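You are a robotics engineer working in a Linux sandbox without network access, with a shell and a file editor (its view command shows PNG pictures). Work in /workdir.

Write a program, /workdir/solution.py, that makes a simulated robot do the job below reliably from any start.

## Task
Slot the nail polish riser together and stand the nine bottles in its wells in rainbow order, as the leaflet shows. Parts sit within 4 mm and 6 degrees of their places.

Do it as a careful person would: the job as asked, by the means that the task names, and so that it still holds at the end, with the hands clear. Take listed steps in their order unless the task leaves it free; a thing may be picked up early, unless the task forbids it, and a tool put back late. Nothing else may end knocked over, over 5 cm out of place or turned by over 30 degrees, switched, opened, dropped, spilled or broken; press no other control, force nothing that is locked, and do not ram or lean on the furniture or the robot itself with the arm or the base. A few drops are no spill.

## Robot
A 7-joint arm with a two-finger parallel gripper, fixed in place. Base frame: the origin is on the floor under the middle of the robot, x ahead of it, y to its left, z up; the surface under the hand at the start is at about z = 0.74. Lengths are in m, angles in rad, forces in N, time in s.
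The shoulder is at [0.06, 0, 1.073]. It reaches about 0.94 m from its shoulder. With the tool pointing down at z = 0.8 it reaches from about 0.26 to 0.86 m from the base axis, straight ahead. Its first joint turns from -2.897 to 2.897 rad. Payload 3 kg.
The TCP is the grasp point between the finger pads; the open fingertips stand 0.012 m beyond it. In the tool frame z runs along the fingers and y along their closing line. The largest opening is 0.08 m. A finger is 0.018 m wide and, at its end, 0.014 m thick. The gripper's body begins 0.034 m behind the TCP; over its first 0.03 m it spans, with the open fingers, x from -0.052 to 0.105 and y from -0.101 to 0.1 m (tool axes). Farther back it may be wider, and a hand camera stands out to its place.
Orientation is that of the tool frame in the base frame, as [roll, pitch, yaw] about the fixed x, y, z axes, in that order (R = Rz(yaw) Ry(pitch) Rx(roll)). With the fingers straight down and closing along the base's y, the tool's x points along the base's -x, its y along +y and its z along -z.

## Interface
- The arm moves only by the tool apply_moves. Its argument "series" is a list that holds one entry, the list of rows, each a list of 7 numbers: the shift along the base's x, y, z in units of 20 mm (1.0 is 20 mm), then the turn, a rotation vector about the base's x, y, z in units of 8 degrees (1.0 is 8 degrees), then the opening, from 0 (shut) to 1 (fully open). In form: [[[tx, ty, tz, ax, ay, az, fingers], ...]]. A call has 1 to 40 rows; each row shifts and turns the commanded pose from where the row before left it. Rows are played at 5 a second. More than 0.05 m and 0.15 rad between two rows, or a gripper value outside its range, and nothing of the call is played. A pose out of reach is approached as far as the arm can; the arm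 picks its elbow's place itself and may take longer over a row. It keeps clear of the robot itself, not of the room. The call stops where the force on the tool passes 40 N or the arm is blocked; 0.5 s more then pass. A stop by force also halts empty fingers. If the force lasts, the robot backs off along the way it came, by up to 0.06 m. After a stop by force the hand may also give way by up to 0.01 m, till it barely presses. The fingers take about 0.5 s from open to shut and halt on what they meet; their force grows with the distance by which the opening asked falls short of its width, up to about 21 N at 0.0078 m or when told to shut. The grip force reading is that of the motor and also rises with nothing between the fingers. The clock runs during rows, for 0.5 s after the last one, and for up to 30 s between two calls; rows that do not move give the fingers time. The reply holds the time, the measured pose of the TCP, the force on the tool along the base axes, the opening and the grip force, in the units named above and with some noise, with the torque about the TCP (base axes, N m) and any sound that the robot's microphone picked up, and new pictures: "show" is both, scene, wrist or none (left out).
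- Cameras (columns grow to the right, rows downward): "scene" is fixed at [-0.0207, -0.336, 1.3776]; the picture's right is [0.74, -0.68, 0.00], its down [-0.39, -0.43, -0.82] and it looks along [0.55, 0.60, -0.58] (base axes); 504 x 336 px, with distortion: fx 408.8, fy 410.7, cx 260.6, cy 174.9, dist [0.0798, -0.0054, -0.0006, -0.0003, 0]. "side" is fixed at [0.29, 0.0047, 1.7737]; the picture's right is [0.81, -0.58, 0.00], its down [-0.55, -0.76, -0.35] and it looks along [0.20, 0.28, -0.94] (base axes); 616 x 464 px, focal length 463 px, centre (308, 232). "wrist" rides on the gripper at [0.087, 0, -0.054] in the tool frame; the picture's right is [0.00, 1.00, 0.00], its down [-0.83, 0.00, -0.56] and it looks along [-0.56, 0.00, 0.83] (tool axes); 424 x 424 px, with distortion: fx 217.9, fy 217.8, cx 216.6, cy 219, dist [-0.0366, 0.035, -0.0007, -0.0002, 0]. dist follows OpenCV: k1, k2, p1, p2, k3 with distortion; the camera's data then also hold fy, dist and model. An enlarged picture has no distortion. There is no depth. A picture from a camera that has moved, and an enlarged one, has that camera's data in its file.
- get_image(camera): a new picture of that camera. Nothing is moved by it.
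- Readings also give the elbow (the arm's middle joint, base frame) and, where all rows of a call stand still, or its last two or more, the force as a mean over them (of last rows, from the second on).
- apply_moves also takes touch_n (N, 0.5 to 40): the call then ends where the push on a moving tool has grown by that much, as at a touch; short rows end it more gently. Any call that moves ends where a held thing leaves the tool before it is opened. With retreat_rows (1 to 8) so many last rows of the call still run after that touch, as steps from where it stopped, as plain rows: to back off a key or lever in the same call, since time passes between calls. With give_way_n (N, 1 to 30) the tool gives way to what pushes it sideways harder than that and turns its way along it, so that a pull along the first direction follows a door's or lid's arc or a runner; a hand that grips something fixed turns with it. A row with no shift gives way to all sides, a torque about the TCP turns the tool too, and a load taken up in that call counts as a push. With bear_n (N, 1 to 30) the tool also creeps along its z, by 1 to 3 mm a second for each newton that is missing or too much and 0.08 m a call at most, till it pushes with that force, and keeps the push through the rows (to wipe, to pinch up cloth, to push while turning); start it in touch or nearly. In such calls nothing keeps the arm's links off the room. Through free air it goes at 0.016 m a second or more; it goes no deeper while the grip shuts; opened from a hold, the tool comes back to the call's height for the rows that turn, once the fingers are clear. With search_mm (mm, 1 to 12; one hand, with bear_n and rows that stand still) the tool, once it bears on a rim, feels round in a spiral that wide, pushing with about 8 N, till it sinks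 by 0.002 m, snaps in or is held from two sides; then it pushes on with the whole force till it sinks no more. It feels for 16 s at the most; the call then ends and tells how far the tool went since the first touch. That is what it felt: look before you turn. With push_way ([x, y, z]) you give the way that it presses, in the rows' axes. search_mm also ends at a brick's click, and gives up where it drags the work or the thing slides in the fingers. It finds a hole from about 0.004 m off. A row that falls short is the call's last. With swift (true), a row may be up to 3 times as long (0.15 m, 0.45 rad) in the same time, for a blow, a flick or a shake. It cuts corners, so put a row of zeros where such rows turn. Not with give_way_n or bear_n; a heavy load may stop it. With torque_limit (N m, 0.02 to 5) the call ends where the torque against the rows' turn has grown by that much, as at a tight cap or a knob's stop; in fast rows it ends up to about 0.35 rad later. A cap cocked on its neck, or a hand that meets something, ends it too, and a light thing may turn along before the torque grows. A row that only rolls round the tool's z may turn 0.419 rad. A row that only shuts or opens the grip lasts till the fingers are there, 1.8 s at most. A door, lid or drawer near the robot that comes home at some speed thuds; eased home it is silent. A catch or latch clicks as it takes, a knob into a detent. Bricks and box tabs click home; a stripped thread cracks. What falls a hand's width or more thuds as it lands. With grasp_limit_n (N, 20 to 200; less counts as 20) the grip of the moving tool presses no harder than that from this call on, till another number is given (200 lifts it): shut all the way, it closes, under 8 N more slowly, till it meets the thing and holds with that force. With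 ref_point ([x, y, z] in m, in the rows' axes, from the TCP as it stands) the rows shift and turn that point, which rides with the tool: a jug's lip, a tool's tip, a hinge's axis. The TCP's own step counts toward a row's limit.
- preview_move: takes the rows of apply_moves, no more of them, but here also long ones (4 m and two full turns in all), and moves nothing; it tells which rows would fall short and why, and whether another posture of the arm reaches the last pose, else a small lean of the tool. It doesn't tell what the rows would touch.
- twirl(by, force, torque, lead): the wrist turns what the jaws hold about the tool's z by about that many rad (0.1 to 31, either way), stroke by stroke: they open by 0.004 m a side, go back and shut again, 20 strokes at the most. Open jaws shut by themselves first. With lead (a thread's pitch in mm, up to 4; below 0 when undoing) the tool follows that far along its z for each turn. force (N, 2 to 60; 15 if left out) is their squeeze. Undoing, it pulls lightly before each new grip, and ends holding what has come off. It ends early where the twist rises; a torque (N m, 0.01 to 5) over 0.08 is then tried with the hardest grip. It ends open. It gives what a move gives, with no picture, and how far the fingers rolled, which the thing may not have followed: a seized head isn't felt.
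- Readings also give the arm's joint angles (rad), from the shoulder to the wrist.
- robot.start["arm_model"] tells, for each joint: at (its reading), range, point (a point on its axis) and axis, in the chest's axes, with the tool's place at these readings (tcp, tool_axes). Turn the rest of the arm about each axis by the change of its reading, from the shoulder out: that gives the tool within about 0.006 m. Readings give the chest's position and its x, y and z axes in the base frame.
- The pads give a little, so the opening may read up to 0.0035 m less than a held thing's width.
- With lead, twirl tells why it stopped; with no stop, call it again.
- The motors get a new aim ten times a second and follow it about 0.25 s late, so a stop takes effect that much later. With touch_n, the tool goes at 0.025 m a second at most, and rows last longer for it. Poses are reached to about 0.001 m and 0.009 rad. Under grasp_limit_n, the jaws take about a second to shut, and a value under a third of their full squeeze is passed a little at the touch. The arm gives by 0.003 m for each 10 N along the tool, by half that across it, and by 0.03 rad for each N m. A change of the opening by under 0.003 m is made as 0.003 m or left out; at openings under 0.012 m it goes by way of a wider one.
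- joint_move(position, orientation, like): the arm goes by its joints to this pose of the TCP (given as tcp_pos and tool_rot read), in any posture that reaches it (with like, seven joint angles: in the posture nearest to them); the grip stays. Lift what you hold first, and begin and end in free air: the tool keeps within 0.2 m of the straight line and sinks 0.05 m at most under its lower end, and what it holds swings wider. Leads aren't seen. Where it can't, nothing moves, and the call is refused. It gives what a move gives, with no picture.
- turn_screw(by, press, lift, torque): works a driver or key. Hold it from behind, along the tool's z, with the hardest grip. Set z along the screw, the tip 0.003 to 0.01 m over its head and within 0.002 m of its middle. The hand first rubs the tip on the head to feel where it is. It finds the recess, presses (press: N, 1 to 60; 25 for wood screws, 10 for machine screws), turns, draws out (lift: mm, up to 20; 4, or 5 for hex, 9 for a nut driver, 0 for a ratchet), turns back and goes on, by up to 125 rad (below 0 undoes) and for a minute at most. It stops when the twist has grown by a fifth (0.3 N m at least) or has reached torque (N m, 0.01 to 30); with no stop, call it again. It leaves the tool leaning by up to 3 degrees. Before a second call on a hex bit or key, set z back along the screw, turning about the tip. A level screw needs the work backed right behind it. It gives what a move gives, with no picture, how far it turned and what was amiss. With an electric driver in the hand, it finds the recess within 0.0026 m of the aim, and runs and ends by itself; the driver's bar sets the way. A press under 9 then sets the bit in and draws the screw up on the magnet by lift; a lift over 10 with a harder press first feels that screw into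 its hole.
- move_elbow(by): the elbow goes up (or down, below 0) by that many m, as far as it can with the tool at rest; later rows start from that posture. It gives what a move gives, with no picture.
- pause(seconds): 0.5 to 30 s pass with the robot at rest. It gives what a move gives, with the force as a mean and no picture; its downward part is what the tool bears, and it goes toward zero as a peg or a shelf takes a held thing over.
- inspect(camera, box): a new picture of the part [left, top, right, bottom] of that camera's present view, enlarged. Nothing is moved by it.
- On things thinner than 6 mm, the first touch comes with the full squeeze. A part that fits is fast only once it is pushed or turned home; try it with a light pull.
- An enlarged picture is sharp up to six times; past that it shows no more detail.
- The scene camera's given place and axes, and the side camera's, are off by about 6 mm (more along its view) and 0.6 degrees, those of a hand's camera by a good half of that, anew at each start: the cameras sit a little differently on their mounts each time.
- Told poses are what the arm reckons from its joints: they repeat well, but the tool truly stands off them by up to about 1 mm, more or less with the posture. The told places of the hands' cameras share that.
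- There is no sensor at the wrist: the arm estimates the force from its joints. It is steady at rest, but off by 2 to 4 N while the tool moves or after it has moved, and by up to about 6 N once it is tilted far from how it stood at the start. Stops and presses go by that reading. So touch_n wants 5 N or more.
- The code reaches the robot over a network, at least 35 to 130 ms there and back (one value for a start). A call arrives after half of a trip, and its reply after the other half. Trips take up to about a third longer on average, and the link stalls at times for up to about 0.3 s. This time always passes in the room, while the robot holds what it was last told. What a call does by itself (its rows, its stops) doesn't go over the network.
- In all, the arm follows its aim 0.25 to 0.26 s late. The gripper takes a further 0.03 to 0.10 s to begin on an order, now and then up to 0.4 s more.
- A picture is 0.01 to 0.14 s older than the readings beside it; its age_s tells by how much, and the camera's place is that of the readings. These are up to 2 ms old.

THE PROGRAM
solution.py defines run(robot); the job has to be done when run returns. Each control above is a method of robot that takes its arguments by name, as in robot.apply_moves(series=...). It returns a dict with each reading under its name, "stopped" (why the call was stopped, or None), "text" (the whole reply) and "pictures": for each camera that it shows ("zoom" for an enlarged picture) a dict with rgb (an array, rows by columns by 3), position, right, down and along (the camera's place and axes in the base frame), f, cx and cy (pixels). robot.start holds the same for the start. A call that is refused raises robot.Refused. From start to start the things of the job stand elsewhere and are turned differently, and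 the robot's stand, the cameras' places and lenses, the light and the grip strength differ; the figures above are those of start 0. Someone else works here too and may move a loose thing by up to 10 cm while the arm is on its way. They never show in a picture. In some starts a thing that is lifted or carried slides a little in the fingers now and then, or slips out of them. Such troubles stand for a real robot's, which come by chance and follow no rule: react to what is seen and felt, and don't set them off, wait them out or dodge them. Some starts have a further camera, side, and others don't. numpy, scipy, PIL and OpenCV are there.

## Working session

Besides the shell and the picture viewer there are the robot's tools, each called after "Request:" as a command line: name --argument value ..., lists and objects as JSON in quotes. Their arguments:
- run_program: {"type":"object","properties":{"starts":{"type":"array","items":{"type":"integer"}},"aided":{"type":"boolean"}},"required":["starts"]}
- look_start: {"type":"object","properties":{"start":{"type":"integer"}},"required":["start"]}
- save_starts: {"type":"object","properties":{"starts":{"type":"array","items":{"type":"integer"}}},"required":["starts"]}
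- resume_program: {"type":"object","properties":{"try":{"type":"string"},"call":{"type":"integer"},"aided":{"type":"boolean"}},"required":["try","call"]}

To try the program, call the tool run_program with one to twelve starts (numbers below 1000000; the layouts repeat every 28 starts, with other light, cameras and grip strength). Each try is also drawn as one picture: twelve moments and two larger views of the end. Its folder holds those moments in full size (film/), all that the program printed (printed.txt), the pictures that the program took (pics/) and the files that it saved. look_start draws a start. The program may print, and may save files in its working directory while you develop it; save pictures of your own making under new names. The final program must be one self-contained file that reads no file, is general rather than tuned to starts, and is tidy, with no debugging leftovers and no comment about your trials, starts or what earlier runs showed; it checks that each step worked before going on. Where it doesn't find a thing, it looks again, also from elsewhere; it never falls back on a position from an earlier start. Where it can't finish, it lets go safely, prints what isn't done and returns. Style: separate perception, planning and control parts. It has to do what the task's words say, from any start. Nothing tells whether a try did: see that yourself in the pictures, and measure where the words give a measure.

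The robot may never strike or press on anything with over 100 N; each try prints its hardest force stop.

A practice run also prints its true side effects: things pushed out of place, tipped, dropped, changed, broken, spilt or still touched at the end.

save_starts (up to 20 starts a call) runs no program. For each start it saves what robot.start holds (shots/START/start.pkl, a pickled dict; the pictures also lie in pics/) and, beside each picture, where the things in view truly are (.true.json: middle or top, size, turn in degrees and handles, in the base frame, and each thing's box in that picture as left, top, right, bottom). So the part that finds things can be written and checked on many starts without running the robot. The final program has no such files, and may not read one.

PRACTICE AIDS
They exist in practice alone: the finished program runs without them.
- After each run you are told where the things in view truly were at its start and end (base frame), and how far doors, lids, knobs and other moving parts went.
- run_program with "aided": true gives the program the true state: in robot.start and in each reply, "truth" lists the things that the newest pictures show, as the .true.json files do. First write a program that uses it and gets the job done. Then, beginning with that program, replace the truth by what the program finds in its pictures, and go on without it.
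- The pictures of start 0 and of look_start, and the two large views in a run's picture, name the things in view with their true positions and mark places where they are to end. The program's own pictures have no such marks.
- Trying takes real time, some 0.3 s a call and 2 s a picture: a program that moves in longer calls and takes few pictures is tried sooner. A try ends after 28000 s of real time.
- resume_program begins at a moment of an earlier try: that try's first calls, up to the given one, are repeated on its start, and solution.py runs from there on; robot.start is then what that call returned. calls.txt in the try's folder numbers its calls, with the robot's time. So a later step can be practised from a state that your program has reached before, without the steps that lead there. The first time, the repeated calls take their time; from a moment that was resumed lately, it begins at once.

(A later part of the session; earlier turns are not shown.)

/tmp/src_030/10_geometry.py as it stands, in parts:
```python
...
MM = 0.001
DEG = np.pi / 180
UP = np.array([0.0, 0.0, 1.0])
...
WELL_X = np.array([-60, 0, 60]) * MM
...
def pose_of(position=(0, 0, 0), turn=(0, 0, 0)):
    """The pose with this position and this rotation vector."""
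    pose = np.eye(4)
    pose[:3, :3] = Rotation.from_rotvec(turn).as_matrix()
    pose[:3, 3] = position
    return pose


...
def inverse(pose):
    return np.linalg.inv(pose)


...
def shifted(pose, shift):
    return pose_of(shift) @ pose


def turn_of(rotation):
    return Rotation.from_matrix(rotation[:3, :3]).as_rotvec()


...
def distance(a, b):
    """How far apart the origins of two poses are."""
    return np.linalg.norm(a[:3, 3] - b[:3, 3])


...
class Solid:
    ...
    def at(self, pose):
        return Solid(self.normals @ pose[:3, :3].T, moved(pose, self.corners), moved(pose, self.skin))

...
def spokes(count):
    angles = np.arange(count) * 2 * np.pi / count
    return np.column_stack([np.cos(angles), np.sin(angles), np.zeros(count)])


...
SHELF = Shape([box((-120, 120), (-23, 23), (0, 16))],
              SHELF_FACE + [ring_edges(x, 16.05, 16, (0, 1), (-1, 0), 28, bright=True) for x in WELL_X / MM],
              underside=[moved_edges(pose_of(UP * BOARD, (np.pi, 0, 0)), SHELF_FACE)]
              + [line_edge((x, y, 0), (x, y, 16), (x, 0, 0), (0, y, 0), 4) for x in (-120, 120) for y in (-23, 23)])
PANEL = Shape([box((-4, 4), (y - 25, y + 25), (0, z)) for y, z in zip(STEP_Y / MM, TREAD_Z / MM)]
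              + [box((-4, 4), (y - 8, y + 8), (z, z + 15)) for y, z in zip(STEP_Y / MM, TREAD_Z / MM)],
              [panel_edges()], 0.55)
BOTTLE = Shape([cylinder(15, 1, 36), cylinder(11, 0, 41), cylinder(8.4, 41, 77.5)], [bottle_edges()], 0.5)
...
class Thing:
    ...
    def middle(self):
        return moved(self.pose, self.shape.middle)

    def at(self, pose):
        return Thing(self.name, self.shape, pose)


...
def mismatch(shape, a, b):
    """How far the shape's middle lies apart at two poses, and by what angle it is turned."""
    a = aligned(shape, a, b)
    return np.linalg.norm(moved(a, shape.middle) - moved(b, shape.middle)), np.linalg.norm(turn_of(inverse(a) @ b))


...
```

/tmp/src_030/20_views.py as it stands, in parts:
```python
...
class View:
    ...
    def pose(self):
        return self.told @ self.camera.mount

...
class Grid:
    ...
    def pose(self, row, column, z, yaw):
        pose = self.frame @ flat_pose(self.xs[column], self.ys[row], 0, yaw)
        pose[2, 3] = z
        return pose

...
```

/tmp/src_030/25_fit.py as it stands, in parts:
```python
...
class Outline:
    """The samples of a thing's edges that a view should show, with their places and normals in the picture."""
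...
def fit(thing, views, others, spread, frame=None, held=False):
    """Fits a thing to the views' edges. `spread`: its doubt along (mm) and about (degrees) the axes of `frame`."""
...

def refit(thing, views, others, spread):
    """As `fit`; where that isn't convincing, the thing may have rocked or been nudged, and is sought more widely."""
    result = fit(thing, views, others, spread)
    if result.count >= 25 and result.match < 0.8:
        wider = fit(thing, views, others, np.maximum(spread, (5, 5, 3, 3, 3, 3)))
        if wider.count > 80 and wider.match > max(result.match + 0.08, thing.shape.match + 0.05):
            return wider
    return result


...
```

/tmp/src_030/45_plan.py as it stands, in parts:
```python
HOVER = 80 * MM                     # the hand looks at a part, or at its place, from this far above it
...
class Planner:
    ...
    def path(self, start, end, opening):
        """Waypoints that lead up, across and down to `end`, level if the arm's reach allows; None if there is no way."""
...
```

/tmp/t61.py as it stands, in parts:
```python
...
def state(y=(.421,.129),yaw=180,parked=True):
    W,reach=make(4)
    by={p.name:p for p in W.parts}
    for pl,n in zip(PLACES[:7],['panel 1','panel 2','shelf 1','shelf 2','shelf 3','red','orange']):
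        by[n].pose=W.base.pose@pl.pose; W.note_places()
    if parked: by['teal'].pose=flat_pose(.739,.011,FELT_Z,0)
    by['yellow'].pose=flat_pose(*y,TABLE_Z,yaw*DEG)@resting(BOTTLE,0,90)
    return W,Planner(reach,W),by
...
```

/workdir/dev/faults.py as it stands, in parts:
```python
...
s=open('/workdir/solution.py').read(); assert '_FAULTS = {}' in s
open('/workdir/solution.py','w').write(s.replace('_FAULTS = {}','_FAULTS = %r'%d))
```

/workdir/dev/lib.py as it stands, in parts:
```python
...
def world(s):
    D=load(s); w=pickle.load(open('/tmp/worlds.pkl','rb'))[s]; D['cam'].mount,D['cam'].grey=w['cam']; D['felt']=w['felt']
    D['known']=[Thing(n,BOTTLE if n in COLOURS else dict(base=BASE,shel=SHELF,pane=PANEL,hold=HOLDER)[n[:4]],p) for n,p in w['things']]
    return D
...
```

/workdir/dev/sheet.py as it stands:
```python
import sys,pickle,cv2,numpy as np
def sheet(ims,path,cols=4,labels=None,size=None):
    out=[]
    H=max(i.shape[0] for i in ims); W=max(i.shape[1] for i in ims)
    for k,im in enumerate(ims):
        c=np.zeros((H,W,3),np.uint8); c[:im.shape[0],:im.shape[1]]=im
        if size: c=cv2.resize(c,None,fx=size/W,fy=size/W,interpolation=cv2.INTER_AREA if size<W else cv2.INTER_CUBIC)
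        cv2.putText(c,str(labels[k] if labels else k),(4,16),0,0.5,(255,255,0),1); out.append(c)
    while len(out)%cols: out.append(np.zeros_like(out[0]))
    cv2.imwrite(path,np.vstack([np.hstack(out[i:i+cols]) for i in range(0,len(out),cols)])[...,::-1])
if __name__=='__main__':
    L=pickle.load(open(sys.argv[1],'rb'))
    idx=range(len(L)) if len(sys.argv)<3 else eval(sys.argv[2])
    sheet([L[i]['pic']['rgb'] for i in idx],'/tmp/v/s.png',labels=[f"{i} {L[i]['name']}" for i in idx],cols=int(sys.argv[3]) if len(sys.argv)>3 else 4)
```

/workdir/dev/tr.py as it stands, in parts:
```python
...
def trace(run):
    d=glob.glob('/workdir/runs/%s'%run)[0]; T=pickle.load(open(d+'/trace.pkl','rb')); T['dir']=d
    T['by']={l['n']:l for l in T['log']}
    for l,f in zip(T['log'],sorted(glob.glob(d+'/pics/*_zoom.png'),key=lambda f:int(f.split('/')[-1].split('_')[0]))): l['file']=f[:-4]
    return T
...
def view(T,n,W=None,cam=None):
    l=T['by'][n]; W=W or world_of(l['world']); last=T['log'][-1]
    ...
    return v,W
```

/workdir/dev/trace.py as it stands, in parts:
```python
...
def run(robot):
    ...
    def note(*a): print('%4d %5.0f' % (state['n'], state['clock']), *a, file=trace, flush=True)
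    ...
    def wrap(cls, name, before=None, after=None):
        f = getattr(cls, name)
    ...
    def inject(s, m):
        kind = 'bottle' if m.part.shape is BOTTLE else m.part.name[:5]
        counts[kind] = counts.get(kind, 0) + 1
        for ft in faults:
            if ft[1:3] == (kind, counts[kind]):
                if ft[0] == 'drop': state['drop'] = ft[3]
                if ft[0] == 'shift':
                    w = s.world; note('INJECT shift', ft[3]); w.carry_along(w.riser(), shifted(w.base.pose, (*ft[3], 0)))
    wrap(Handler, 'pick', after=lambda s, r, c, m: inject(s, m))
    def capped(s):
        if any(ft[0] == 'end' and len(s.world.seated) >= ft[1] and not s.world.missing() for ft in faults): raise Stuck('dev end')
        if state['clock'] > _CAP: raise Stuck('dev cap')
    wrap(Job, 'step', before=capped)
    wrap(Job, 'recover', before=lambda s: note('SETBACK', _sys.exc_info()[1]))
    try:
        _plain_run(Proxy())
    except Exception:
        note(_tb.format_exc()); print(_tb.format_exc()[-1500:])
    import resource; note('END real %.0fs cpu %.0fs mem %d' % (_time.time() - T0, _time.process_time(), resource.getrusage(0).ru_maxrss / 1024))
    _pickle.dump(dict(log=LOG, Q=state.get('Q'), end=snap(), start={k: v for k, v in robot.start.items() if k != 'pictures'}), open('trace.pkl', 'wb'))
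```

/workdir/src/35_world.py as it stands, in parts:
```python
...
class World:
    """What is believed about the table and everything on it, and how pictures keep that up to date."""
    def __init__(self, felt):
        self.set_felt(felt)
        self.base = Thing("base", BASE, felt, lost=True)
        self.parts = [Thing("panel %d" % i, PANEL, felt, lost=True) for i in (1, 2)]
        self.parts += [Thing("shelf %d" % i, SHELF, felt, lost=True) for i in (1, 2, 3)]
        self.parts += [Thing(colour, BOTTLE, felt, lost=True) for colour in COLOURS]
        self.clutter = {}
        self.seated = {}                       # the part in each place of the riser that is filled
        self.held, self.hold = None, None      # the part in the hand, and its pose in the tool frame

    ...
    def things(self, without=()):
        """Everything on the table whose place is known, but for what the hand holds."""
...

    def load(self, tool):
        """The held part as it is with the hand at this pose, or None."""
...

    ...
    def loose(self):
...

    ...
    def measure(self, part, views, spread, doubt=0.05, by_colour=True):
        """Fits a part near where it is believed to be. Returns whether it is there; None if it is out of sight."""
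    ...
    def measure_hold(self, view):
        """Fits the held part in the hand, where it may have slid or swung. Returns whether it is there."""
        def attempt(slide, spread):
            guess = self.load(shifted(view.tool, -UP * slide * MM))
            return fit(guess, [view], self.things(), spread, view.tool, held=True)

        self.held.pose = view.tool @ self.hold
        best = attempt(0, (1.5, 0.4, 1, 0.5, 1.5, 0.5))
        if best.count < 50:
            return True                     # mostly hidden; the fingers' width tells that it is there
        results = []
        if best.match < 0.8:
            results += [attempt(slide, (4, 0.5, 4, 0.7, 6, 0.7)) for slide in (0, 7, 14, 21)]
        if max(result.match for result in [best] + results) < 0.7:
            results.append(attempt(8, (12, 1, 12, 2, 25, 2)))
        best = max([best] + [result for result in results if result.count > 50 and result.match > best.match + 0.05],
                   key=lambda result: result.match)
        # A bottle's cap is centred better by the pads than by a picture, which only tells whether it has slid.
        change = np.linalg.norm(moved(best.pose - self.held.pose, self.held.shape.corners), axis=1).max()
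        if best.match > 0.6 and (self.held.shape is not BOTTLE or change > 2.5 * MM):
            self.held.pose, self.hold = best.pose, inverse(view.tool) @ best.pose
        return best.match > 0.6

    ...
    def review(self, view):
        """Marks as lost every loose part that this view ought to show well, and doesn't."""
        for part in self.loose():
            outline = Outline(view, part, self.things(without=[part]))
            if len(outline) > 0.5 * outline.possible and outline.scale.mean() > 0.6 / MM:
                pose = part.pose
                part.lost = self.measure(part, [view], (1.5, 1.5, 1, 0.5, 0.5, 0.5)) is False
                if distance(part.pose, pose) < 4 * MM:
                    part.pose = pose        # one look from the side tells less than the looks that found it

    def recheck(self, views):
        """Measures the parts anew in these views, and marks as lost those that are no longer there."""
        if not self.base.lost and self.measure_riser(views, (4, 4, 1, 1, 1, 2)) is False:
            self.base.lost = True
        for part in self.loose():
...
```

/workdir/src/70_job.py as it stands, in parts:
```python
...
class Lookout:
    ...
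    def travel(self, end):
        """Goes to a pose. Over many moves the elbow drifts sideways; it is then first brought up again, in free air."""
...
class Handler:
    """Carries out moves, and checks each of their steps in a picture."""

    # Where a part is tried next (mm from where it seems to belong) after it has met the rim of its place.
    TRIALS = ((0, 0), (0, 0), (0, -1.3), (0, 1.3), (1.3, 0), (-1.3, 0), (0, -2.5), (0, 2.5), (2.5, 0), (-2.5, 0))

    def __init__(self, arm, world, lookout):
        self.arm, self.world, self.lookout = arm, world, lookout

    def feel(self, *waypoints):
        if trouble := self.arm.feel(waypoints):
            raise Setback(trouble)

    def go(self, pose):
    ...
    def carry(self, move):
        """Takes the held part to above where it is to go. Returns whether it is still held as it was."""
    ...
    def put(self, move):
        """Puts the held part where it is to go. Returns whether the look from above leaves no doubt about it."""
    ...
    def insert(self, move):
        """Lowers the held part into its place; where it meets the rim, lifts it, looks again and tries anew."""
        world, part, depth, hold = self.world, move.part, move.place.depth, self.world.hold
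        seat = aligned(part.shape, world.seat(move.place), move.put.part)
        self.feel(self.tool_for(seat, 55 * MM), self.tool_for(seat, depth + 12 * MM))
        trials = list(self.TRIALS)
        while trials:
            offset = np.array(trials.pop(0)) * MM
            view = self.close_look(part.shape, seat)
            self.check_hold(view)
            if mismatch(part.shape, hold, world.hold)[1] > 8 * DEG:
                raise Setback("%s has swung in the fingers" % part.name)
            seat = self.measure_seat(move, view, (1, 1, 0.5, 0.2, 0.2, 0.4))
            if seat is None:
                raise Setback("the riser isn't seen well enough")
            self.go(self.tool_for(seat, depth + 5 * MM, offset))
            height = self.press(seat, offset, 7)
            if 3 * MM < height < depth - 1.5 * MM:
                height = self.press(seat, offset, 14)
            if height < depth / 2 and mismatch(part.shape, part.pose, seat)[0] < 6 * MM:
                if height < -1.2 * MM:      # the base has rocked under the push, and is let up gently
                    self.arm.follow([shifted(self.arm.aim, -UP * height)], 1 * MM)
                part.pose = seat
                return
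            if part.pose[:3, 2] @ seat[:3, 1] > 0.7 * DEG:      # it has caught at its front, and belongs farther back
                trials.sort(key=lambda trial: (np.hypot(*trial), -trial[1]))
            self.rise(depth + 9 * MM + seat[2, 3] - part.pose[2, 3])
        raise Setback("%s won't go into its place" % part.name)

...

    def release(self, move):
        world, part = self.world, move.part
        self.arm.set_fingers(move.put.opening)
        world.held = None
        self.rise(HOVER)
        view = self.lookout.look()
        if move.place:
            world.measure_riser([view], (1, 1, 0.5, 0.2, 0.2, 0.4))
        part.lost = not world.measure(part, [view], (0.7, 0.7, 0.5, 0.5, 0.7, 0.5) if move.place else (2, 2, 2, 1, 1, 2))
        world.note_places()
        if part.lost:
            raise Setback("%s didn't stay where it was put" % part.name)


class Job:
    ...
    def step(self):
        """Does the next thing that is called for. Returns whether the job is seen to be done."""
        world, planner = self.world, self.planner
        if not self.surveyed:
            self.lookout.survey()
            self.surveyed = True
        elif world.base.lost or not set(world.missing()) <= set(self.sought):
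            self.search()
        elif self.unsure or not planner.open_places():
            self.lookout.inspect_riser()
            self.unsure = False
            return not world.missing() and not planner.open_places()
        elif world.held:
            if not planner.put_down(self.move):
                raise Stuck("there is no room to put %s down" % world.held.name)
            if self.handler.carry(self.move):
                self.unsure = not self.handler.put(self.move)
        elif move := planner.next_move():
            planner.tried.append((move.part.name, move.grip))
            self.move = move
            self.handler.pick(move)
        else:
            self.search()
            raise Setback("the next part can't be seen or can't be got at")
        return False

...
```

```bash
cd /workdir; cp -r src /tmp/src_031; python - <<'E'
def sub(f,a,b):
    s=open('src/'+f).read(); assert s.count(a)==1,(f,a,s.count(a)); open('src/'+f,'w').write(s.replace(a,b))
sub('25_fit.py','''def refit(thing, views, others, spread):
    """As `fit`; where that isn't convincing, the thing may have rocked or been nudged, and is sought more widely."""
    result = fit(thing, views, others, spread)
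    if result.count >= 25 and result.match < 0.8:
        wider = fit(thing, views, others, np.maximum(spread, (5, 5, 3, 3, 3, 3)))
        if wider.count > 80 and wider.match > max(result.match + 0.08, thing.shape.match + 0.05):
            return wider
    return result
''','''def look_alikes(thing):
    """The thing, and where else it would look much the same: a shelf shifted so that one well stands for another."""
    return [thing.at(thing.pose @ pose_of((x, 0, 0))) for x in (WELL_X if thing.shape is SHELF else [0])]


def refit(thing, views, others, spread):
    """As `fit`; where that isn't convincing, the thing may have rocked or been moved, and is sought more widely."""
    result = fit(thing, views, others, spread)
    if result.count < 25 or result.match > (0.86 if thing.shape is SHELF else 0.8):
        return result
    wider = [fit(guess, views, others, np.maximum(spread, (5, 5, 3, 3, 3, 3))) for guess in look_alikes(thing)]
    wider = [one for one in wider if one.count > 80 and one.match > max(result.match + 0.08, thing.shape.match + 0.05)]
    return max([result] + wider, key=lambda one: one.match)
''')
sub('35_world.py','''        def attempt(slide, spread):
            guess = self.load(shifted(view.tool, -UP * slide * MM))
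            return fit(guess, [view], self.things(), spread, view.tool, held=True)

        self.held.pose = view.tool @ self.hold
        best = attempt(0, (1.5, 0.4, 1, 0.5, 1.5, 0.5))
''','''        def attempt(part, slide, spread):
            guess = part.at(shifted(part.pose, -UP * slide * MM))
            return fit(guess, [view], self.things(), spread, view.tool, held=True)

        self.held.pose = view.tool @ self.hold
        best = attempt(self.held, 0, (1.5, 0.4, 1, 0.5, 1.5, 0.5))
''')
sub('35_world.py','''[attempt(slide, (4, 0.5, 4, 0.7, 6, 0.7)) for slide in (0, 7, 14, 21)]
        if max(result.match for result in [best] + results) < 0.7:
            results.append(attempt(8, (12, 1, 12, 2, 25, 2)))
''','''[attempt(self.held, slide, (4, 0.5, 4, 0.7, 6, 0.7)) for slide in (0, 7, 14, 21)]
        if max(result.match for result in [best] + results) < (0.8 if self.held.shape is SHELF else 0.7):
            results += [attempt(guess, 8, (12, 1, 12, 2, 25, 2)) for guess in look_alikes(self.held)]
''')
sub('70_job.py','''    # Where a part is tried next (mm from where it seems to belong) after it has met the rim of its place.
    TRIALS = ((0, 0), (0, 0), (0, -1.3), (0, 1.3), (1.3, 0), (-1.3, 0), (0, -2.5), (0, 2.5), (2.5, 0), (-2.5, 0))
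''','''    # Where a part is tried next after it has met the rim of its place, in steps of about the play that it has there.
    TRIALS = ((0, 0), (0, 0), (-1, 0), (0, -1), (0, 1), (1, 0), (-1, -1), (-1, 1), (1, -1), (1, 1), (0, -2), (0, 2))
''')
sub('70_job.py','''            offset = np.array(trials.pop(0)) * MM
''','''            offset = np.multiply(trials.pop(0), (0.9, 1.2) if part.shape is PANEL else 1.5) * MM
''')
sub('70_job.py','''    def release(self, move):
''','''    def set_down_by_feel(self, move):
        """Lowers the held part till it touches and lets it go; for when no picture tells how it is held."""
        self.lookout.travel(shifted(move.put.tool, UP * HOVER))
        self.arm.feel([shifted(move.put.tool, -UP * 20 * MM)], 7, 5 * MM)
        move.part.pose = self.arm.pose @ self.world.hold
        self.release(move)

    def release(self, move):
''')
sub('70_job.py','''            if self.handler.carry(self.move):
                self.unsure = not self.handler.put(self.move)
''','''            if self.move.setbacks >= 6 and not self.move.place:
                self.handler.set_down_by_feel(self.move)
            elif self.handler.carry(self.move):
                self.unsure = not self.handler.put(self.move)
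''')
sub('70_job.py','''                self.handler.carry(self.move)
                self.handler.put(self.move)
        if self.world.held:''','''                self.handler.set_down_by_feel(self.move)
        if self.world.held:''')
E
dev/build.sh; cd dev; cp /tmp/trace170.pkl ../runs/031_start170/trace.pkl; python - <<'E'
from tr import *
import time
T=trace('031_start170')
v,W=view(T,64); p=W.by['shelf 1']; a=p.pose.copy(); t=time.time()
print(W.measure(p,[v],(1.5,1.5,.7,.7,.7,1),by_colour=False),(inverse(a)@p.pose)[:3,3]/MM,time.time()-t)
for n in (69,71,74,76,83,85,88):
    v,W=view(T,n); h=W.hold.copy(); t=time.time()
    r=W.measure_hold(v); d=inverse(h)@W.hold
    f=fit(W.held,[v],W.things(),(.5,.4,.5,.5,.5,.5),v.tool,held=True)
    print(n,r,(d[:3,3]/MM).round(1),(turn_of(d)/DEG).round(1),'m %.2f n %d'%(f.match,f.count),'%.1fs'%(time.time()-t))
E
```

```text
True [-60.7   -3.98  -0.37] 0.4286465644836426
69 True [59.4 -0.5 -0.4] [-0.1  0.   0. ] m 0.90 n 117 0.9s
71 True [59.8  0.1  0. ] [0.  0.  0.1] m 0.92 n 118 0.9s
74 True [ 2.  -0.1  0. ] [-0.  -9.   0.1] m 0.69 n 114 0.8s
76 True [59.9 -0.   0.5] [-0.2 -0.5  0. ] m 0.97 n 96 0.9s
83 True [59.6 -0.1  0.3] [-0.4 -0.1 -0. ] m 0.92 n 96 1.1s
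85 True [59.8  0.1  0.1] [ 0.  0. -0.] m 0.97 n 96 1.1s
88 True [61.1 -0.   9.9] [-0.  -9.7  0. ] m 0.97 n 80 1.0s
```

```bash
cd /workdir; sed -n 1,24p dev/trace.py; ls shots | tr '\n' ' '
```

```text
# ---- dev tracing (not part of the final program) ----
import pickle as _pickle, time as _time, sys as _sys, traceback as _tb
_plain_run = run
_CAP = 1500
_FAULTS = {}
def run(robot):
    LOG = []; T0 = _time.time(); state = dict(n=0, clock=0, truth=None, job=None, pic=0)
    trace = open('trace.txt', 'w')
    def note(*a): print('%4d %5.0f' % (state['n'], state['clock']), *a, file=trace, flush=True)
    class Proxy:
        start = robot.start; Refused = robot.Refused
        def __getattr__(s, k):
            f = getattr(robot, k)
            def g(**kw):
                if k == 'apply_moves' and state.get('drop') is not None:
                    rows = kw['series'][0][:state.pop('drop')]; w = state['job'].arm.width
                    note('INJECT drop after', len(rows), 'rows'); state['n'] += 1
                    f(series=[rows + [[0] * 6 + [(w + .012) / .08]] * 3]); r = f(series=[[[0] * 7] * 3]); state['n'] += 1
                    r['stopped'] = 'injected: the held thing left the tool'; return r
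                r = f(**kw); state['n'] += 1; state['clock'] = r.get('clock', state['clock'])
                if k == 'joint_move': note('JOINT MOVE', np.round(state.get('q', 0), 2), '->', np.round(r['joint angles'], 2), r['stopped'], np.round((np.array(r['tcp_pos']) - kw['position']) * 1000, 1), 'held', state['job'].world.held and state['job'].world.held.name)
                if 'joint angles' in r: state['q'] = r['joint angles']; state.setdefault('Q', []).append((state['n'], r['joint angles']))
0 1 10 11 115 116 119 12 129 13 132 14 15 16 169 17 170 179 18 19 2 20 21 22 23 24 25 26 27 3 32 36 38 4 41 45 47 5 50 51 52 55 6 60 64 66 69 7 70 73 74 78 8 80 83 9 
```

```bash
cd /workdir; python - <<'E'
def sub(f,a,b):
    s=open(f).read(); assert s.count(a)==1,(f,a,s.count(a)); open(f,'w').write(s.replace(a,b))
sub('src/35_world.py','''        """Marks as lost every loose part that this view ought to show well, and doesn't."""
        for part in self.loose():
            outline = Outline(view, part, self.things(without=[part]))
            if len(outline) > 0.5 * outline.possible and outline.scale.mean() > 0.6 / MM:
                pose = part.pose
                part.lost = self.measure(part, [view], (1.5, 1.5, 1, 0.5, 0.5, 0.5)) is False
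                if distance(part.pose, pose) < 4 * MM:
''','''        """Marks as lost every loose part that this view ought to show well, and doesn't.

        A part that has twice been missed at a place, and then been found there after all, is just hard to see.
        """
        for part in self.loose():
            outline, pose = Outline(view, part, self.things(without=[part])), part.pose
            alarms = sum(other is part and distance(where, pose) < 5 * MM for other, where in self.missed)
            if len(outline) > 0.5 * outline.possible and outline.scale.mean() > 0.6 / MM and alarms < 2:
                part.lost = self.measure(part, [view], (1.5, 1.5, 1, 0.5, 0.5, 0.5)) is False
                if part.lost:
                    self.missed.append((part, pose))
                if distance(part.pose, pose) < 4 * MM:
''')
sub('src/35_world.py','''        self.held, self.hold = None, None      # the part''','''        self.missed = []                       # the (part, pose) pairs at which a passing look didn't show the part
        self.held, self.hold = None, None      # the part''')
sub('dev/trace.py','''                if ft[0] == 'drop': state['drop'] = ft[3]
''','''                if ft[0] == 'drop': state['drop'] = ft[3]
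                if ft[0] == 'blind': state['blind'] = m; note('INJECT blind')
''')
sub('dev/trace.py','''    wrap(Handler, 'pick', after=lambda s, r, c, m: inject(s, m))
''','''    wrap(Handler, 'pick', after=lambda s, r, c, m: inject(s, m))
    plain_hold = World.measure_hold
    World.measure_hold = lambda s, v: False if state.get('blind') is state['job'].move else plain_hold(s, v)
    wrap(Handler, 'set_down_by_feel', before=lambda s, m: note('BY FEEL', m.part.name))
''')
import pickle,numpy as np
key=lambda s:tuple(float(x) for x in np.round(pickle.load(open(f'shots/{s}/start.pkl','rb'))['pictures']['scene']['position'],4))
F={key(179):[('blind','panel',2),('blind','shelf',2),('end',5)],key(169):[('blind','bottle',2),('end',8)]}
sub('dev/trace.py','_FAULTS = {}','_FAULTS = %r'%F)
print(F)
E
dev/build.sh
```

```text
{(0.2926, -0.0353, 1.6411): [('blind', 'panel', 2), ('blind', 'shelf', 2), ('end', 5)], (0.261, 0.7893, 1.6003): [('blind', 'bottle', 2), ('end', 8)]}
```

Request:
run_program --starts '[170,179,169]' --aided true

```text
start 170: the program ran to its end; ended at 510 s after 262 calls; force stops 0; side effects: none; picture: runs/033_start170/film.png
truly, at the start (base frame, m): riser base middle [0.622, 0.306, 0.756], turned -167.0 degrees; stepped side panel middle [0.567, -0.071, 0.803], turned -90.0 degrees; stepped side panel middle [0.567, -0.119, 0.803], turned -90.0 degrees; riser shelf middle [0.447, 0.565, 0.754], turned 125.0 degrees; riser shelf middle [0.588, 0.57, 0.756], turned -90.0 degrees; riser shelf middle [0.665, 0.57, 0.756], turned -90.0 degrees; polish bottle middle [0.34, 0.11, 0.779], turned 138.0 degrees; polish bottle middle [0.632, 0.024, 0.787], turned -123.0 degrees; polish bottle middle [0.505, 0.118, 0.787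], turned -90.0 degrees; polish bottle middle [0.567, -0.006, 0.787], turned -90.0 degrees; polish bottle middle [0.629, 0.118, 0.787], turned -90.0 degrees; polish bottle middle [0.409, 0.065, 0.779], turned -70.0 degrees; polish bottle middle [0.556, 0.103, 0.787], turned 175.0 degrees; polish bottle middle [0.51, -0.02, 0.787], turned -99.0 degrees; polish bottle middle [0.431, 0.125, 0.779], turned 65.0 degrees; beige felt board middle [0.66, 0.29, 0.744], turned -90.0 degrees
truly, at the end (base frame, m): riser base middle [0.622, 0.306, 0.756], turned -167.0 degrees; stepped side panel middle [0.52, 0.283, 0.804], turned 13.0 degrees; stepped side panel middle [0.724, 0.33, 0.804], turned 13.0 degrees; riser shelf middle [0.623, 0.307, 0.816], turned 13.0 degrees; riser shelf middle [0.633, 0.257, 0.786], turned -167.0 degrees; riser shelf middle [0.61, 0.355, 0.846], turned 13.0 degrees; polish bottle middle [0.553, 0.342, 0.883], turned 134.0 degrees; polish bottle middle [0.611, 0.355, 0.883], turned -112.0 degrees; polish bottle middle [0.669, 0.368, 0.883], turned -120.0 degrees; polish bottle middle [0.565, 0.293, 0.853], turned -19.0 degrees; polish bottle middle [0.622, 0.307, 0.853], turned 17.0 degrees; polish bottle middle [0.682, 0.32, 0.853], turned -126.0 degrees; polish bottle middle [0.575, 0.245, 0.823], turned -136.0 degrees; polish bottle middle [0.633, 0.258, 0.823], turned -9.0 degrees; polish bottle middle [0.692, 0.27, 0.823], turned 31.0 degrees; beige felt board middle [0.66, 0.29, 0.744], turned -90.0 degrees
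The riser is built and the nine bottles stand in rainbow order.

start 179: the program ran to its end; ended at 416 s after 187 calls; force stops 0; side effects: none; picture: runs/033_start179/film.png
truly, at the start (base frame, m): riser base middle [0.342, 0.638, 0.756], turned 42.0 degrees; stepped side panel middle [0.557, 0.315, 0.803], turned -45.0 degrees; stepped side panel middle [0.591, 0.281, 0.803], turned -45.0 degrees; riser shelf middle [0.074, 0.721, 0.756], turned 140.0 degrees; riser shelf middle [0.119, 0.783, 0.756], turned -45.0 degrees; riser shelf middle [0.218, 0.857, 0.756], turned -13.0 degrees; polish bottle middle [0.568, 0.401, 0.787], turned 169.0 degrees; polish bottle middle [0.321, 0.249, 0.779], turned -37.0 degrees; polish bottle middle [0.474, 0.412, 0.787], turned -113.0 degrees; polish bottle middle [0.314, 0.353, 0.779], turned -26.0 degrees; polish bottle middle [0.467, 0.493, 0.787], turned -45.0 degrees; polish bottle middle [0.502, 0.359, 0.787], turned -58.0 degrees; polish bottle middle [0.403, 0.486, 0.787], turned 170.0 degrees; polish bottle middle [0.346, 0.445, 0.787], turned 169.0 degrees; polish bottle middle [0.39, 0.396, 0.787], turned 39.0 degrees
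truly, at the end (base frame, m): riser base middle [0.342, 0.638, 0.756], turned 42.0 degrees; stepped side panel middle [0.264, 0.568, 0.804], turned 42.0 degrees; stepped side panel middle [0.42, 0.708, 0.804], turned 42.0 degrees; riser shelf middle [0.376, 0.601, 0.786], turned 42.0 degrees; riser shelf middle [0.342, 0.638, 0.816], turned -138.0 degrees; riser shelf middle [0.309, 0.676, 0.846], turned 42.0 degrees; polish bottle middle [0.568, 0.401, 0.787], turned 169.0 degrees; polish bottle middle [0.321, 0.249, 0.779], turned -37.0 degrees; polish bottle middle [0.474, 0.412, 0.787], turned -113.0 degrees; polish bottle middle [0.314, 0.353, 0.779], turned -26.0 degrees; polish bottle middle [0.467, 0.493, 0.787], turned -45.0 degrees; polish bottle middle [0.502, 0.359, 0.787], turned -58.0 degrees; polish bottle middle [0.403, 0.486, 0.787], turned 170.0 degrees; polish bottle middle [0.346, 0.445, 0.787], turned 169.0 degrees; polish bottle middle [0.39, 0.396, 0.787], turned 39.0 degrees; beige felt board middle [0.368, 0.636, 0.744], turned -45.0 degrees
Setback: panel 1 isn't seen in the hand
Setback: panel 1 isn't seen in the hand
Setback: panel 1 isn't seen in the hand
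Setback: panel 1 isn't seen in the hand
Setback: panel 1 isn't seen in the hand
Setback: panel 1 isn't seen in the hand
Setback: shelf 2 isn't seen in the hand
Setback: shelf 2 isn't seen in the hand
Setback: shelf 2 isn't seen in the hand
Setback: shelf 2 isn't seen in the hand
Setback: shelf 2 isn't seen in the hand
Setback: shelf 2 isn't seen in the hand
Stopped: dev end. Not in place: red, orange, yellow, green, teal, blue, purple, pink, black.

start 169: the program ran to its end; ended at 446 s after 210 calls; force stops 0; side effects: none; picture: runs/033_start169/film.png
truly, at the start (base frame, m): riser base middle [0.645, 0.214, 0.756], turned 178.0 degrees; stepped side panel middle [0.617, -0.171, 0.803], turned -90.0 degrees; stepped side panel middle [0.617, -0.219, 0.803], turned -90.0 degrees; riser shelf middle [0.478, 0.421, 0.753], turned -20.0 degrees; riser shelf middle [0.638, 0.47, 0.756], turned -90.0 degrees; riser shelf middle [0.715, 0.47, 0.756], turned -90.0 degrees; polish bottle middle [0.463, -0.003, 0.779], turned 178.0 degrees; polish bottle middle [0.608, -0.119, 0.787], turned -58.0 degrees; polish bottle middle [0.682, 0.025, 0.787], turned -164.0 degrees; polish bottle middle [0.381, -0.011, 0.779], turned -2.0 degrees; polish bottle middle [0.417, 0.076, 0.779], turned 13.0 degrees; polish bottle middle [0.617, -0.042, 0.787], turned -45.0 degrees; polish bottle middle [0.658, 0.092, 0.787], turned 92.0 degrees; polish bottle middle [0.683, -0.032, 0.787], turned 21.0 degrees; polish bottle middle [0.558, 0.028, 0.787], turned -26.0 degrees; panel holder middle [0.627, -0.195, 0.756], turned -90.0 degrees
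truly, at the end (base frame, m): riser base middle [0.645, 0.214, 0.756], turned 178.0 degrees; stepped side panel middle [0.54, 0.218, 0.804], turned -2.0 degrees; stepped side panel middle [0.75, 0.211, 0.804], turned -2.0 degrees; riser shelf middle [0.644, 0.165, 0.786], turned -2.0 degrees; riser shelf middle [0.646, 0.215, 0.816], turned 178.0 degrees; riser shelf middle [0.647, 0.265, 0.846], turned 178.0 degrees; polish bottle middle [0.587, 0.266, 0.883], turned 108.0 degrees; polish bottle middle [0.648, 0.264, 0.883], turned -49.0 degrees; polish bottle middle [0.708, 0.262, 0.883], turned 122.0 degrees; polish bottle middle [0.381, -0.011, 0.779], turned -2.0 degrees; polish bottle middle [0.417, 0.076, 0.779], turned 13.0 degrees; polish bottle middle [0.617, -0.042, 0.787], turned -45.0 degrees; polish bottle middle [0.658, 0.092, 0.787], turned 92.0 degrees; polish bottle middle [0.683, -0.032, 0.787], turned 21.0 degrees; polish bottle middle [0.558, 0.028, 0.787], turned -26.0 degrees; beige felt board middle [0.71, 0.19, 0.744], turned -90.0 degrees
Setback: red isn't seen in the hand
Setback: red isn't seen in the hand
Setback: red isn't seen in the hand
Setback: red isn't seen in the hand
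Setback: red isn't seen in the hand
Setback: red isn't seen in the hand
Setback: stopped in row 3: the held thing left the tool; the commanded pose is now the measured one
Stopped: dev end. Not in place: green, teal, blue, purple, pink, black.
```

```bash
cd /workdir; grep -n "shelf" runs/033_start170/trace.txt | head -24; for s in 179 169; do echo == $s; grep -A3 "BY FEEL" runs/033_start$s/trace.txt; grep "PRESS\|SETBACK\|PICK" runs/033_start$s/trace.txt | cut -c1-130 | grep -v "seen in the hand"; done
```

```text
34:  60   142 PICK shelf 1 -> bottom shelf cost 0.1 at [0.588 0.571 0.754] tilt 0 pick [90. -0.  0.] put [13. -0.  0.] open 58 real 410s
35:  62   151   measure shelf 1 True m 0.98 n 201 [ 1.   0.4  1.2 -0.  -0.2  0. ] err [ 0.   0.1 -0.5] tilt 0.0/0
36:  64   155   measure shelf 1 True m 0.97 n 138 [ 0.2  0.   0.6  0.1  0.  -0. ] err [ 0.  -0.2  0.1] tilt 0.1/0
37:  66   158 PUT shelf 1 -> bottom shelf
46:  76   173   measure shelf 1 True m 0.97 n 169 [ 0.  -0.3 -0.1 -0.   0.   0.2] err [-0.7 -0.7 -0.3] tilt 0.2/0
48:  80   181 INSPECTED 2 views; base tilt 0.2 err [-0.2 -0.3  0.2] tilt 0.2/0 | left panel [ 0.3 -0.1  0.  -0.7 -0.3  0.4] | right panel [-0.6 -0.9  0.3 -1.1  0.5 -0.4] | bottom shelf [-0.4  0.9 -0.3  0.8  0.1 -0.2] 3
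49:  80   181 PICK shelf 3 -> middle shelf cost 0.3 at [0.446 0.566 0.752] tilt 3 pick [125.   2.  -3.] put [13. -0.  0.] open 62 real 551s
50:  82   188   measure shelf 3 True m 0.94 n 201 [ 1.6 -0.2  1.4  0.1 -0.1 -0.1] err [-0.6 -0.1 -0.6] tilt 3.5/4
51:  84   193   measure shelf 3 True m 0.93 n 143 [-0.3  0.   0.3  0.  -0.1 -0. ] err [-0.8  0.1 -0.3] tilt 3.6/4
52:  86   196 PUT shelf 3 -> middle shelf
61:  96   212   measure shelf 3 True m 0.92 n 169 [ 0.2  0.3 -0.4 -0.   0.2  0.2] err [-0.4  0.4  0.1] tilt 0.1/0
62:  96   212 PICK shelf 2 -> top shelf cost 1.7 at [0.665 0.571 0.755] tilt 0 pick [ 90. -12.  -0.] put [193. -12.  -0.] open 62 real 662s
63:  98   216   measure shelf 2 True m 0.98 n 210 [ 0.5 -0.   0.6 -0.2 -0.1 -0. ] err [-0.  -0.  -0.3] tilt 0.1/0
64: 100   221   measure shelf 2 True m 0.95 n 203 [ 0.2  0.   0.6  0.1 -0.   0. ] err [ 0.  -0.2  0.3] tilt 0.1/0
65: 102   224 PUT shelf 2 -> top shelf
74: 112   240   measure shelf 2 True m 0.90 n 178 [ 0.5 -0.2 -0.4 -0.  -0.2 -0.1] err [-0.6  0.7 -0.3] tilt 0.1/0
82: 122   266   measure shelf 2 True m 0.90 n 116 [-0.2 -0.  -0.1  0.   0.1  0.1] err [-0.2 -0.3 -0.5] tilt 0.3/0
85: 124   270   measure shelf 2 True m 0.99 n 78 [-0.1 -0.   0.1  0.   0.   0. ] err [-0.3 -0.   0. ] tilt 0.2/0
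96: 138   293   measure shelf 2 True m 0.93 n 116 [-0.1  0.1 -0.1 -0.   0.1 -0. ] err [-0.4 -0.2 -0.2] tilt 0.3/0
99: 140   297   measure shelf 2 True m 0.94 n 51 [-0.1  0.   0.   0.   0.   0. ] err [-0.3 -0.   0.2] tilt 0.3/0
110: 154   321   measure shelf 2 True m 0.36 n 116 [ 0.  -0.1  0.  -0.   0.  -0. ] err [0.  0.  0.2] tilt 0.3/0
113: 156   325   measure shelf 2 True m 0.97 n 46 [-0.1 -0.  -0.   0.   0.  -0. ] err [ 0.2  0.  -0. ] tilt 0.3/0
124: 170   350   measure shelf 3 True m 0.50 n 195 [ 0.1 -0.1 -0.1 -0.  -0.   0. ] err [-0.1 -0.9  0.1] tilt 0.1/0
127: 172   354   measure shelf 3 True m 0.88 n 149 [-0.  -0.2 -0.   0.  -0.  -0. ] err [ 0.1 -0.7  0.4] tilt 0.1/0
== 179
  72   182 BY FEEL panel 1
  77   194   measure panel 1 True m 0.81 n 195 [ 0.1 -0.5  0.6 -0.5  0.2  0.2] err [ 0.   0.3 -0.2] tilt 0.7/0
  77   194 PICK panel 1 -> right panel cost 1.3 at [0.463 0.143 0.79 ] tilt 1 pick [135. -14.   0.] put [132. -15.   0.] open 24 real 645s
  79   195   measure panel 1 True m 0.80 n 154 [-0.2  1.2 -0.6  0.7 -0.   0.1] err [-0.6  0.5 -0.8] tilt 0.2/0
--
 147   335 BY FEEL shelf 2
 152   346   measure shelf 2 True m 0.90 n 210 [ 0.6 -0.4 -3.5  0.1  0.2  0. ] err [-0.7  0.4 -0.8] tilt 0.2/0
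 152   346 PICK shelf 2 -> middle shelf cost 0.1 at [-0.076  0.709  0.747] tilt 0 pick [135.  -0.   0.] put [42.  0.  0.] open 62 real 1147s
 154   348   measure shelf 2 True m 0.90 n 203 [-0.4  0.3 -0.1  0.1 -0.   0. ] err [-0.7 -0.1 -0.9] tilt 0.3/0
  22    56 PICK panel 2 -> left panel cost 0.4 at [0.556 0.316 0.803] tilt 0 pick [45. -0.  0.] put [132.  -0.   0.] open 16 real 
  35   103   PRESS 7 height 1.2 [ 0.2  0.3  0.6  0.4  0.1 -0.2]
  42   112 PICK panel 1 -> right panel cost 1.2 at [0.59  0.282 0.803] tilt 1 pick [ 45. -16.  -0.] put [132. -15.   0.] open 24 r
  77   194 PICK panel 1 -> right panel cost 1.3 at [0.463 0.143 0.79 ] tilt 1 pick [135. -14.   0.] put [132. -15.   0.] open 24 r
  90   216   PRESS 7 height 0.3 [ 0.   0.6  0.2 -0.1 -0.1 -0.2]
  97   226 PICK shelf 1 -> bottom shelf cost 0.3 at [0.073 0.721 0.755] tilt 0 pick [140.  -0.  -0.] put [42. -0.  0.] open 58 rea
 110   256   PRESS 7 height -0.2 [ 0.8  0.1 -0.3 -0.  -0.1 -0.1]
 117   268 PICK shelf 2 -> middle shelf cost 0.3 at [0.118 0.784 0.756] tilt 0 pick [135.  -0.   0.] put [42.  0.  0.] open 62 rea
 152   346 PICK shelf 2 -> middle shelf cost 0.1 at [-0.076  0.709  0.747] tilt 0 pick [135.  -0.   0.] put [42.  0.  0.] open 62 
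 165   367   PRESS 7 height 0.1 [ 0.9  0.5 -1.   0.  -0.5  0.1]
 168   370 PICK shelf 3 -> top shelf cost 6.8 at [0.217 0.857 0.756] tilt 0 pick [257.  32.   0.] put [-48.  32.  -0.] open 47 rea
 183   409   PRESS 7 height 0.6 [-0.9 -0.3 -0.8 -0.3  0.6 -0. ]
== 169
 160   348 BY FEEL red
 165   358   measure red True m 0.82 n 137 [ 0.1 -0.   0.2  0.4  0.4 -0.1] err [0.1 0.4 0.1] tilt 0.4/0
 165   358 PICK yellow -> yellow cost 0.2 at [0.682 0.025 0.786] tilt 0 pick [32. -0.  0.] put [-32.  -0.  -0.] open 34 real 1102s
 167   363   measure yellow True m 0.92 n 138 [-0.1 -0.1  0.5  0.   0.   0. ] err [ 0.  -0.3 -0.6] tilt 0.0/0
  22    58 PICK panel 2 -> left panel cost 0.5 at [ 0.617 -0.171  0.803] tilt 0 pick [ 0. -0.  0.] put [88. -0. -0.] open 16 real 
  35   106   PRESS 7 height 0.4 [0.1 0.3 0.1 0.3 0.2 0.2]
  42   116 PICK panel 1 -> right panel cost 0.2 at [ 0.617 -0.219  0.803] tilt 2 pick [-0. -1. -1.] put [88. -0.  0.] open 24 real
  55   144   PRESS 7 height 0.4 [ 0.4  0.   0.3 -0.1 -0.1 -0. ]
  62   155 PICK shelf 2 -> bottom shelf cost 0.6 at [0.477 0.422 0.752] tilt 3 pick [-20.  -2.   2.] put [-2. -0.  0.] open 62 rea
  75   186   PRESS 7 height 0.2 [ 1.2  0.2 -0.1 -0.  -0.1  0.2]
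  82   197 PICK shelf 1 -> middle shelf cost 0.3 at [0.638 0.471 0.755] tilt 0 pick [90. -0.  0.] put [-2. -0.  0.] open 58 real 5
  95   224   PRESS 7 height -0.3 [ 0.9  0.1 -0.6  0.   0.1 -0. ]
  98   228 PICK shelf 3 -> top shelf cost 1.0 at [0.715 0.47  0.756] tilt 0 pick [90. -0.  0.] put [-2. -0.  0.] open 62 real 709s
 111   252   PRESS 7 height 0.5 [ 0.4  0.1  0.5 -0.1 -0.   0.1]
 114   255 PICK orange -> orange cost 0.0 at [ 0.608 -0.119  0.788] tilt 0 pick [-11.   0.   0.] put [-2.  0. -0.] open 34 real 80
 127   278   PRESS 7 height 0.8 [ 0.7  0.2  0.7 -0.2  0.1  0. ]
 130   282 PICK red -> red cost 0.1 at [ 0.463 -0.003  0.78 ] tilt 0 pick [-0.  0. -0.] put [-2. -0. -0.] open 34 real 877s
 165   358 PICK yellow -> yellow cost 0.2 at [0.682 0.025 0.786] tilt 0 pick [32. -0.  0.] put [-32.  -0.  -0.] open 34 real 1102s
 171   370 SETBACK stopped in row 3: the held thing left the tool; the commanded pose is now the measured one
 177   383 PICK red -> red cost 0.4 at [ 0.428 -0.172  0.778] tilt 1 pick [-22.   0.  -1.] put [-2. -0. -0.] open 34 real 1170s
 190   415   PRESS 7 height 0.2 [ 0.5 -0.1  0.1 -0.3 -0.2  0. ]
 193   418 PICK yellow -> yellow cost 0.5 at [0.682 0.024 0.786] tilt 0 pick [47. -0.  0.] put [-32.  -0.  -0.] open 34 real 1263s
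 206   441   PRESS 7 height 0.0 [ 0.9  0.9  0.   0.   0.1 -0. ]
```

```bash
cd /workdir/dev; cat > /tmp/t70.py <<'E'
import sys; sys.path.insert(0,'/workdir/dev')
from tr import *
import collections,time
rng=np.random.default_rng(int(sys.argv[1])); runs=sorted(glob.glob('/workdir/runs/030_*'))[int(sys.argv[1])::2]
cnt=collections.Counter(); t0=time.time()
for run in runs:
    T=trace(run.split('/')[-1])
    for l in T['log']:
        if l['who']!='pick': continue
        v,W=view(T,l['n'])
        tcp=v.tool[:3,3]
        p=min(W.loose(),key=lambda p:np.linalg.norm((p.middle-tcp)[:2])+0*p.shape.radius,default=None)
        if p is None: continue
        kind={SHELF:'shelf',PANEL:'panel',BOTTLE:'bottle'}[p.shape]; close=tcp[2]-p.middle[2]<0.06
        if kind=='bottle' and rng.random()<0.7: continue
        spread=(1.5,1.5,.7,.7,.7,1) if close else (3,3,1,1,1,2)
        if not W.measure(p,[v],spread,by_colour=not close): continue
        true=p.pose.copy()
        for k in range({'shelf':5,'panel':4,'bottle':2}[kind]):
            d=rng.uniform(8,100)*MM*rng.choice([-1,1])
            if kind=='shelf' and k<2: d=rng.normal(60,3)*MM*(1 if k else -1)
            ax={'shelf':true[:3,0],'panel':true[:3,1],'bottle':spokes(16)[rng.integers(16)]}[kind]*(1,1,0)
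            p.pose=shifted(true,ax*d+np.append(rng.normal(0,1.5,2),0)*MM); guess=p.pose.copy()
            r=W.measure(p,[v],spread,by_colour=not close)
            e=mismatch(p.shape,p.pose,true)[0]; sh=mismatch(p.shape,p.pose,guess)[0]
            res='rejected' if not r else 'found' if e<4*MM else 'WRONG' if sh<5*MM else 'wrong-but-flagged'
            cnt[kind,'close' if close else 'hover',res]+=1
            if 'rong' in res.lower(): print(run[-8:],l['n'],p.name,close,'d %.0f err %.0f'%(d/MM,e/MM),res,flush=True)
        p.pose=true
for k in sorted(cnt): print(k,cnt[k])
print(time.time()-t0)
E
sed -n 1,12p lib.py; (timeout 560 python /tmp/t70.py 0 > /tmp/t70_0.txt 2>&1 &); timeout 560 python /tmp/t70.py 1 > /tmp/t70_1.txt 2>&1; sleep 10; cat /tmp/t70_?.txt
```

```text
import sys,glob,pickle,time,types,os
import numpy as np, cv2
np.set_printoptions(precision=2,suppress=True,linewidth=170)
sys.path.insert(0,'/workdir/dev')
from sheet import sheet
_src=''.join(open(f).read() for f in sorted(glob.glob('/workdir/src/*.py')))
open('/tmp/built.py','w').write(_src)
sys.path.insert(0,'/tmp')
import built
from built import *
LOGS={int(p.split('start')[1].split('/')[0]):p for p in sorted(glob.glob('/workdir/runs/0[01][80]_start*/log.pkl'))}
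SH={'riser base':BASE,'stepped side panel':PANEL,'riser shelf':SHELF,'polish bottle':BOTTLE,'panel holder':HOLDER,'beige felt board':FELT}
Traceback (most recent call last):
  File "/tmp/t70.py", line 2, in <module>
    from tr import *
  File "/workdir/dev/tr.py", line 1, in <module>
    from lib import *
  File "/workdir/dev/lib.py", line 12, in <module>
    SH={'riser base':BASE,'stepped side panel':PANEL,'riser shelf':SHELF,'polish bottle':BOTTLE,'panel holder':HOLDER,'beige felt board':FELT}
                     ^^^^
NameError: name 'BASE' is not defined
start136 22 panel 2 False d -59 err 50 wrong-but-flagged
start136 22 panel 2 False d -38 err 34 WRONG
start136 24 panel 2 True d -96 err 98 WRONG
start136 67 panel 1 False d -65 err 65 WRONG
start138 24 panel 2 True d -39 err 37 WRONG
start138 24 panel 2 True d -93 err 89 WRONG
start138 46 panel 1 True d -33 err 32 WRONG
start143 26 panel 2 True d -92 err 96 WRONG
start143 26 panel 2 True d -84 err 83 WRONG
start143 44 panel 1 False d -39 err 35 wrong-but-flagged
start143 44 panel 1 False d -43 err 35 wrong-but-flagged
start143 46 panel 1 True d -56 err 49 wrong-but-flagged
start143 86 shelf 3 True d -82 err 61 wrong-but-flagged
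start143 86 shelf 3 True d 23 err 60 wrong-but-flagged
start143 106 shelf 1 True d 88 err 60 wrong-but-flagged
start148 22 panel 1 False d 34 err 34 WRONG
start148 22 panel 1 False d -31 err 35 WRONG
start148 22 panel 1 False d -87 err 88 WRONG
start148 22 panel 1 False d 22 err 16 wrong-but-flagged
start148 24 panel 1 True d 20 err 16 WRONG
start148 24 panel 1 True d -93 err 94 WRONG
start148 42 panel 2 False d -71 err 64 wrong-but-flagged
start148 44 panel 2 True d 22 err 16 wrong-but-flagged
start153 24 panel 2 False d -32 err 35 WRONG
start153 24 panel 2 False d -32 err 35 WRONG
start153 24 panel 2 False d -49 err 35 wrong-but-flagged
start153 26 panel 2 True d -81 err 82 WRONG
start153 44 panel 1 False d -94 err 94 WRONG
start153 44 panel 1 False d -95 err 89 wrong-but-flagged
start162 22 panel 1 False d 35 err 34 wrong-but-flagged
start162 22 panel 1 False d 31 err 34 WRONG
start162 24 panel 1 True d -39 err 37 WRONG
start162 42 panel 2 False d -31 err 16 wrong-but-flagged
start162 42 panel 2 False d -69 err 64 WRONG
start162 44 panel 2 True d -52 err 52 WRONG
start162 44 panel 2 True d -32 err 32 WRONG
start162 268 purple True d 22 err 23 WRONG
start162 268 purple True d -35 err 24 wrong-but-flagged
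('bottle', 'close', 'WRONG') 1
('bottle', 'close', 'found') 10
('bottle', 'close', 'rejected') 34
('bottle', 'close', 'wrong-but-flagged') 1
('bottle', 'hover', 'found') 8
('bottle', 'hover', 'rejected') 36
('panel', 'close', 'WRONG') 12
('panel', 'close', 'found') 3
('panel', 'close', 'rejected') 31
('panel', 'close', 'wrong-but-flagged') 2
('panel', 'hover', 'WRONG') 10
('panel', 'hover', 'found') 7
('panel', 'hover', 'rejected') 22
('panel', 'hover', 'wrong-but-flagged') 9
('shelf', 'close', 'found') 77
('shelf', 'close', 'rejected') 10
('shelf', 'close', 'wrong-but-flagged') 3
('shelf', 'hover', 'found') 82
('shelf', 'hover', 'rejected') 13
162.66259336471558
```

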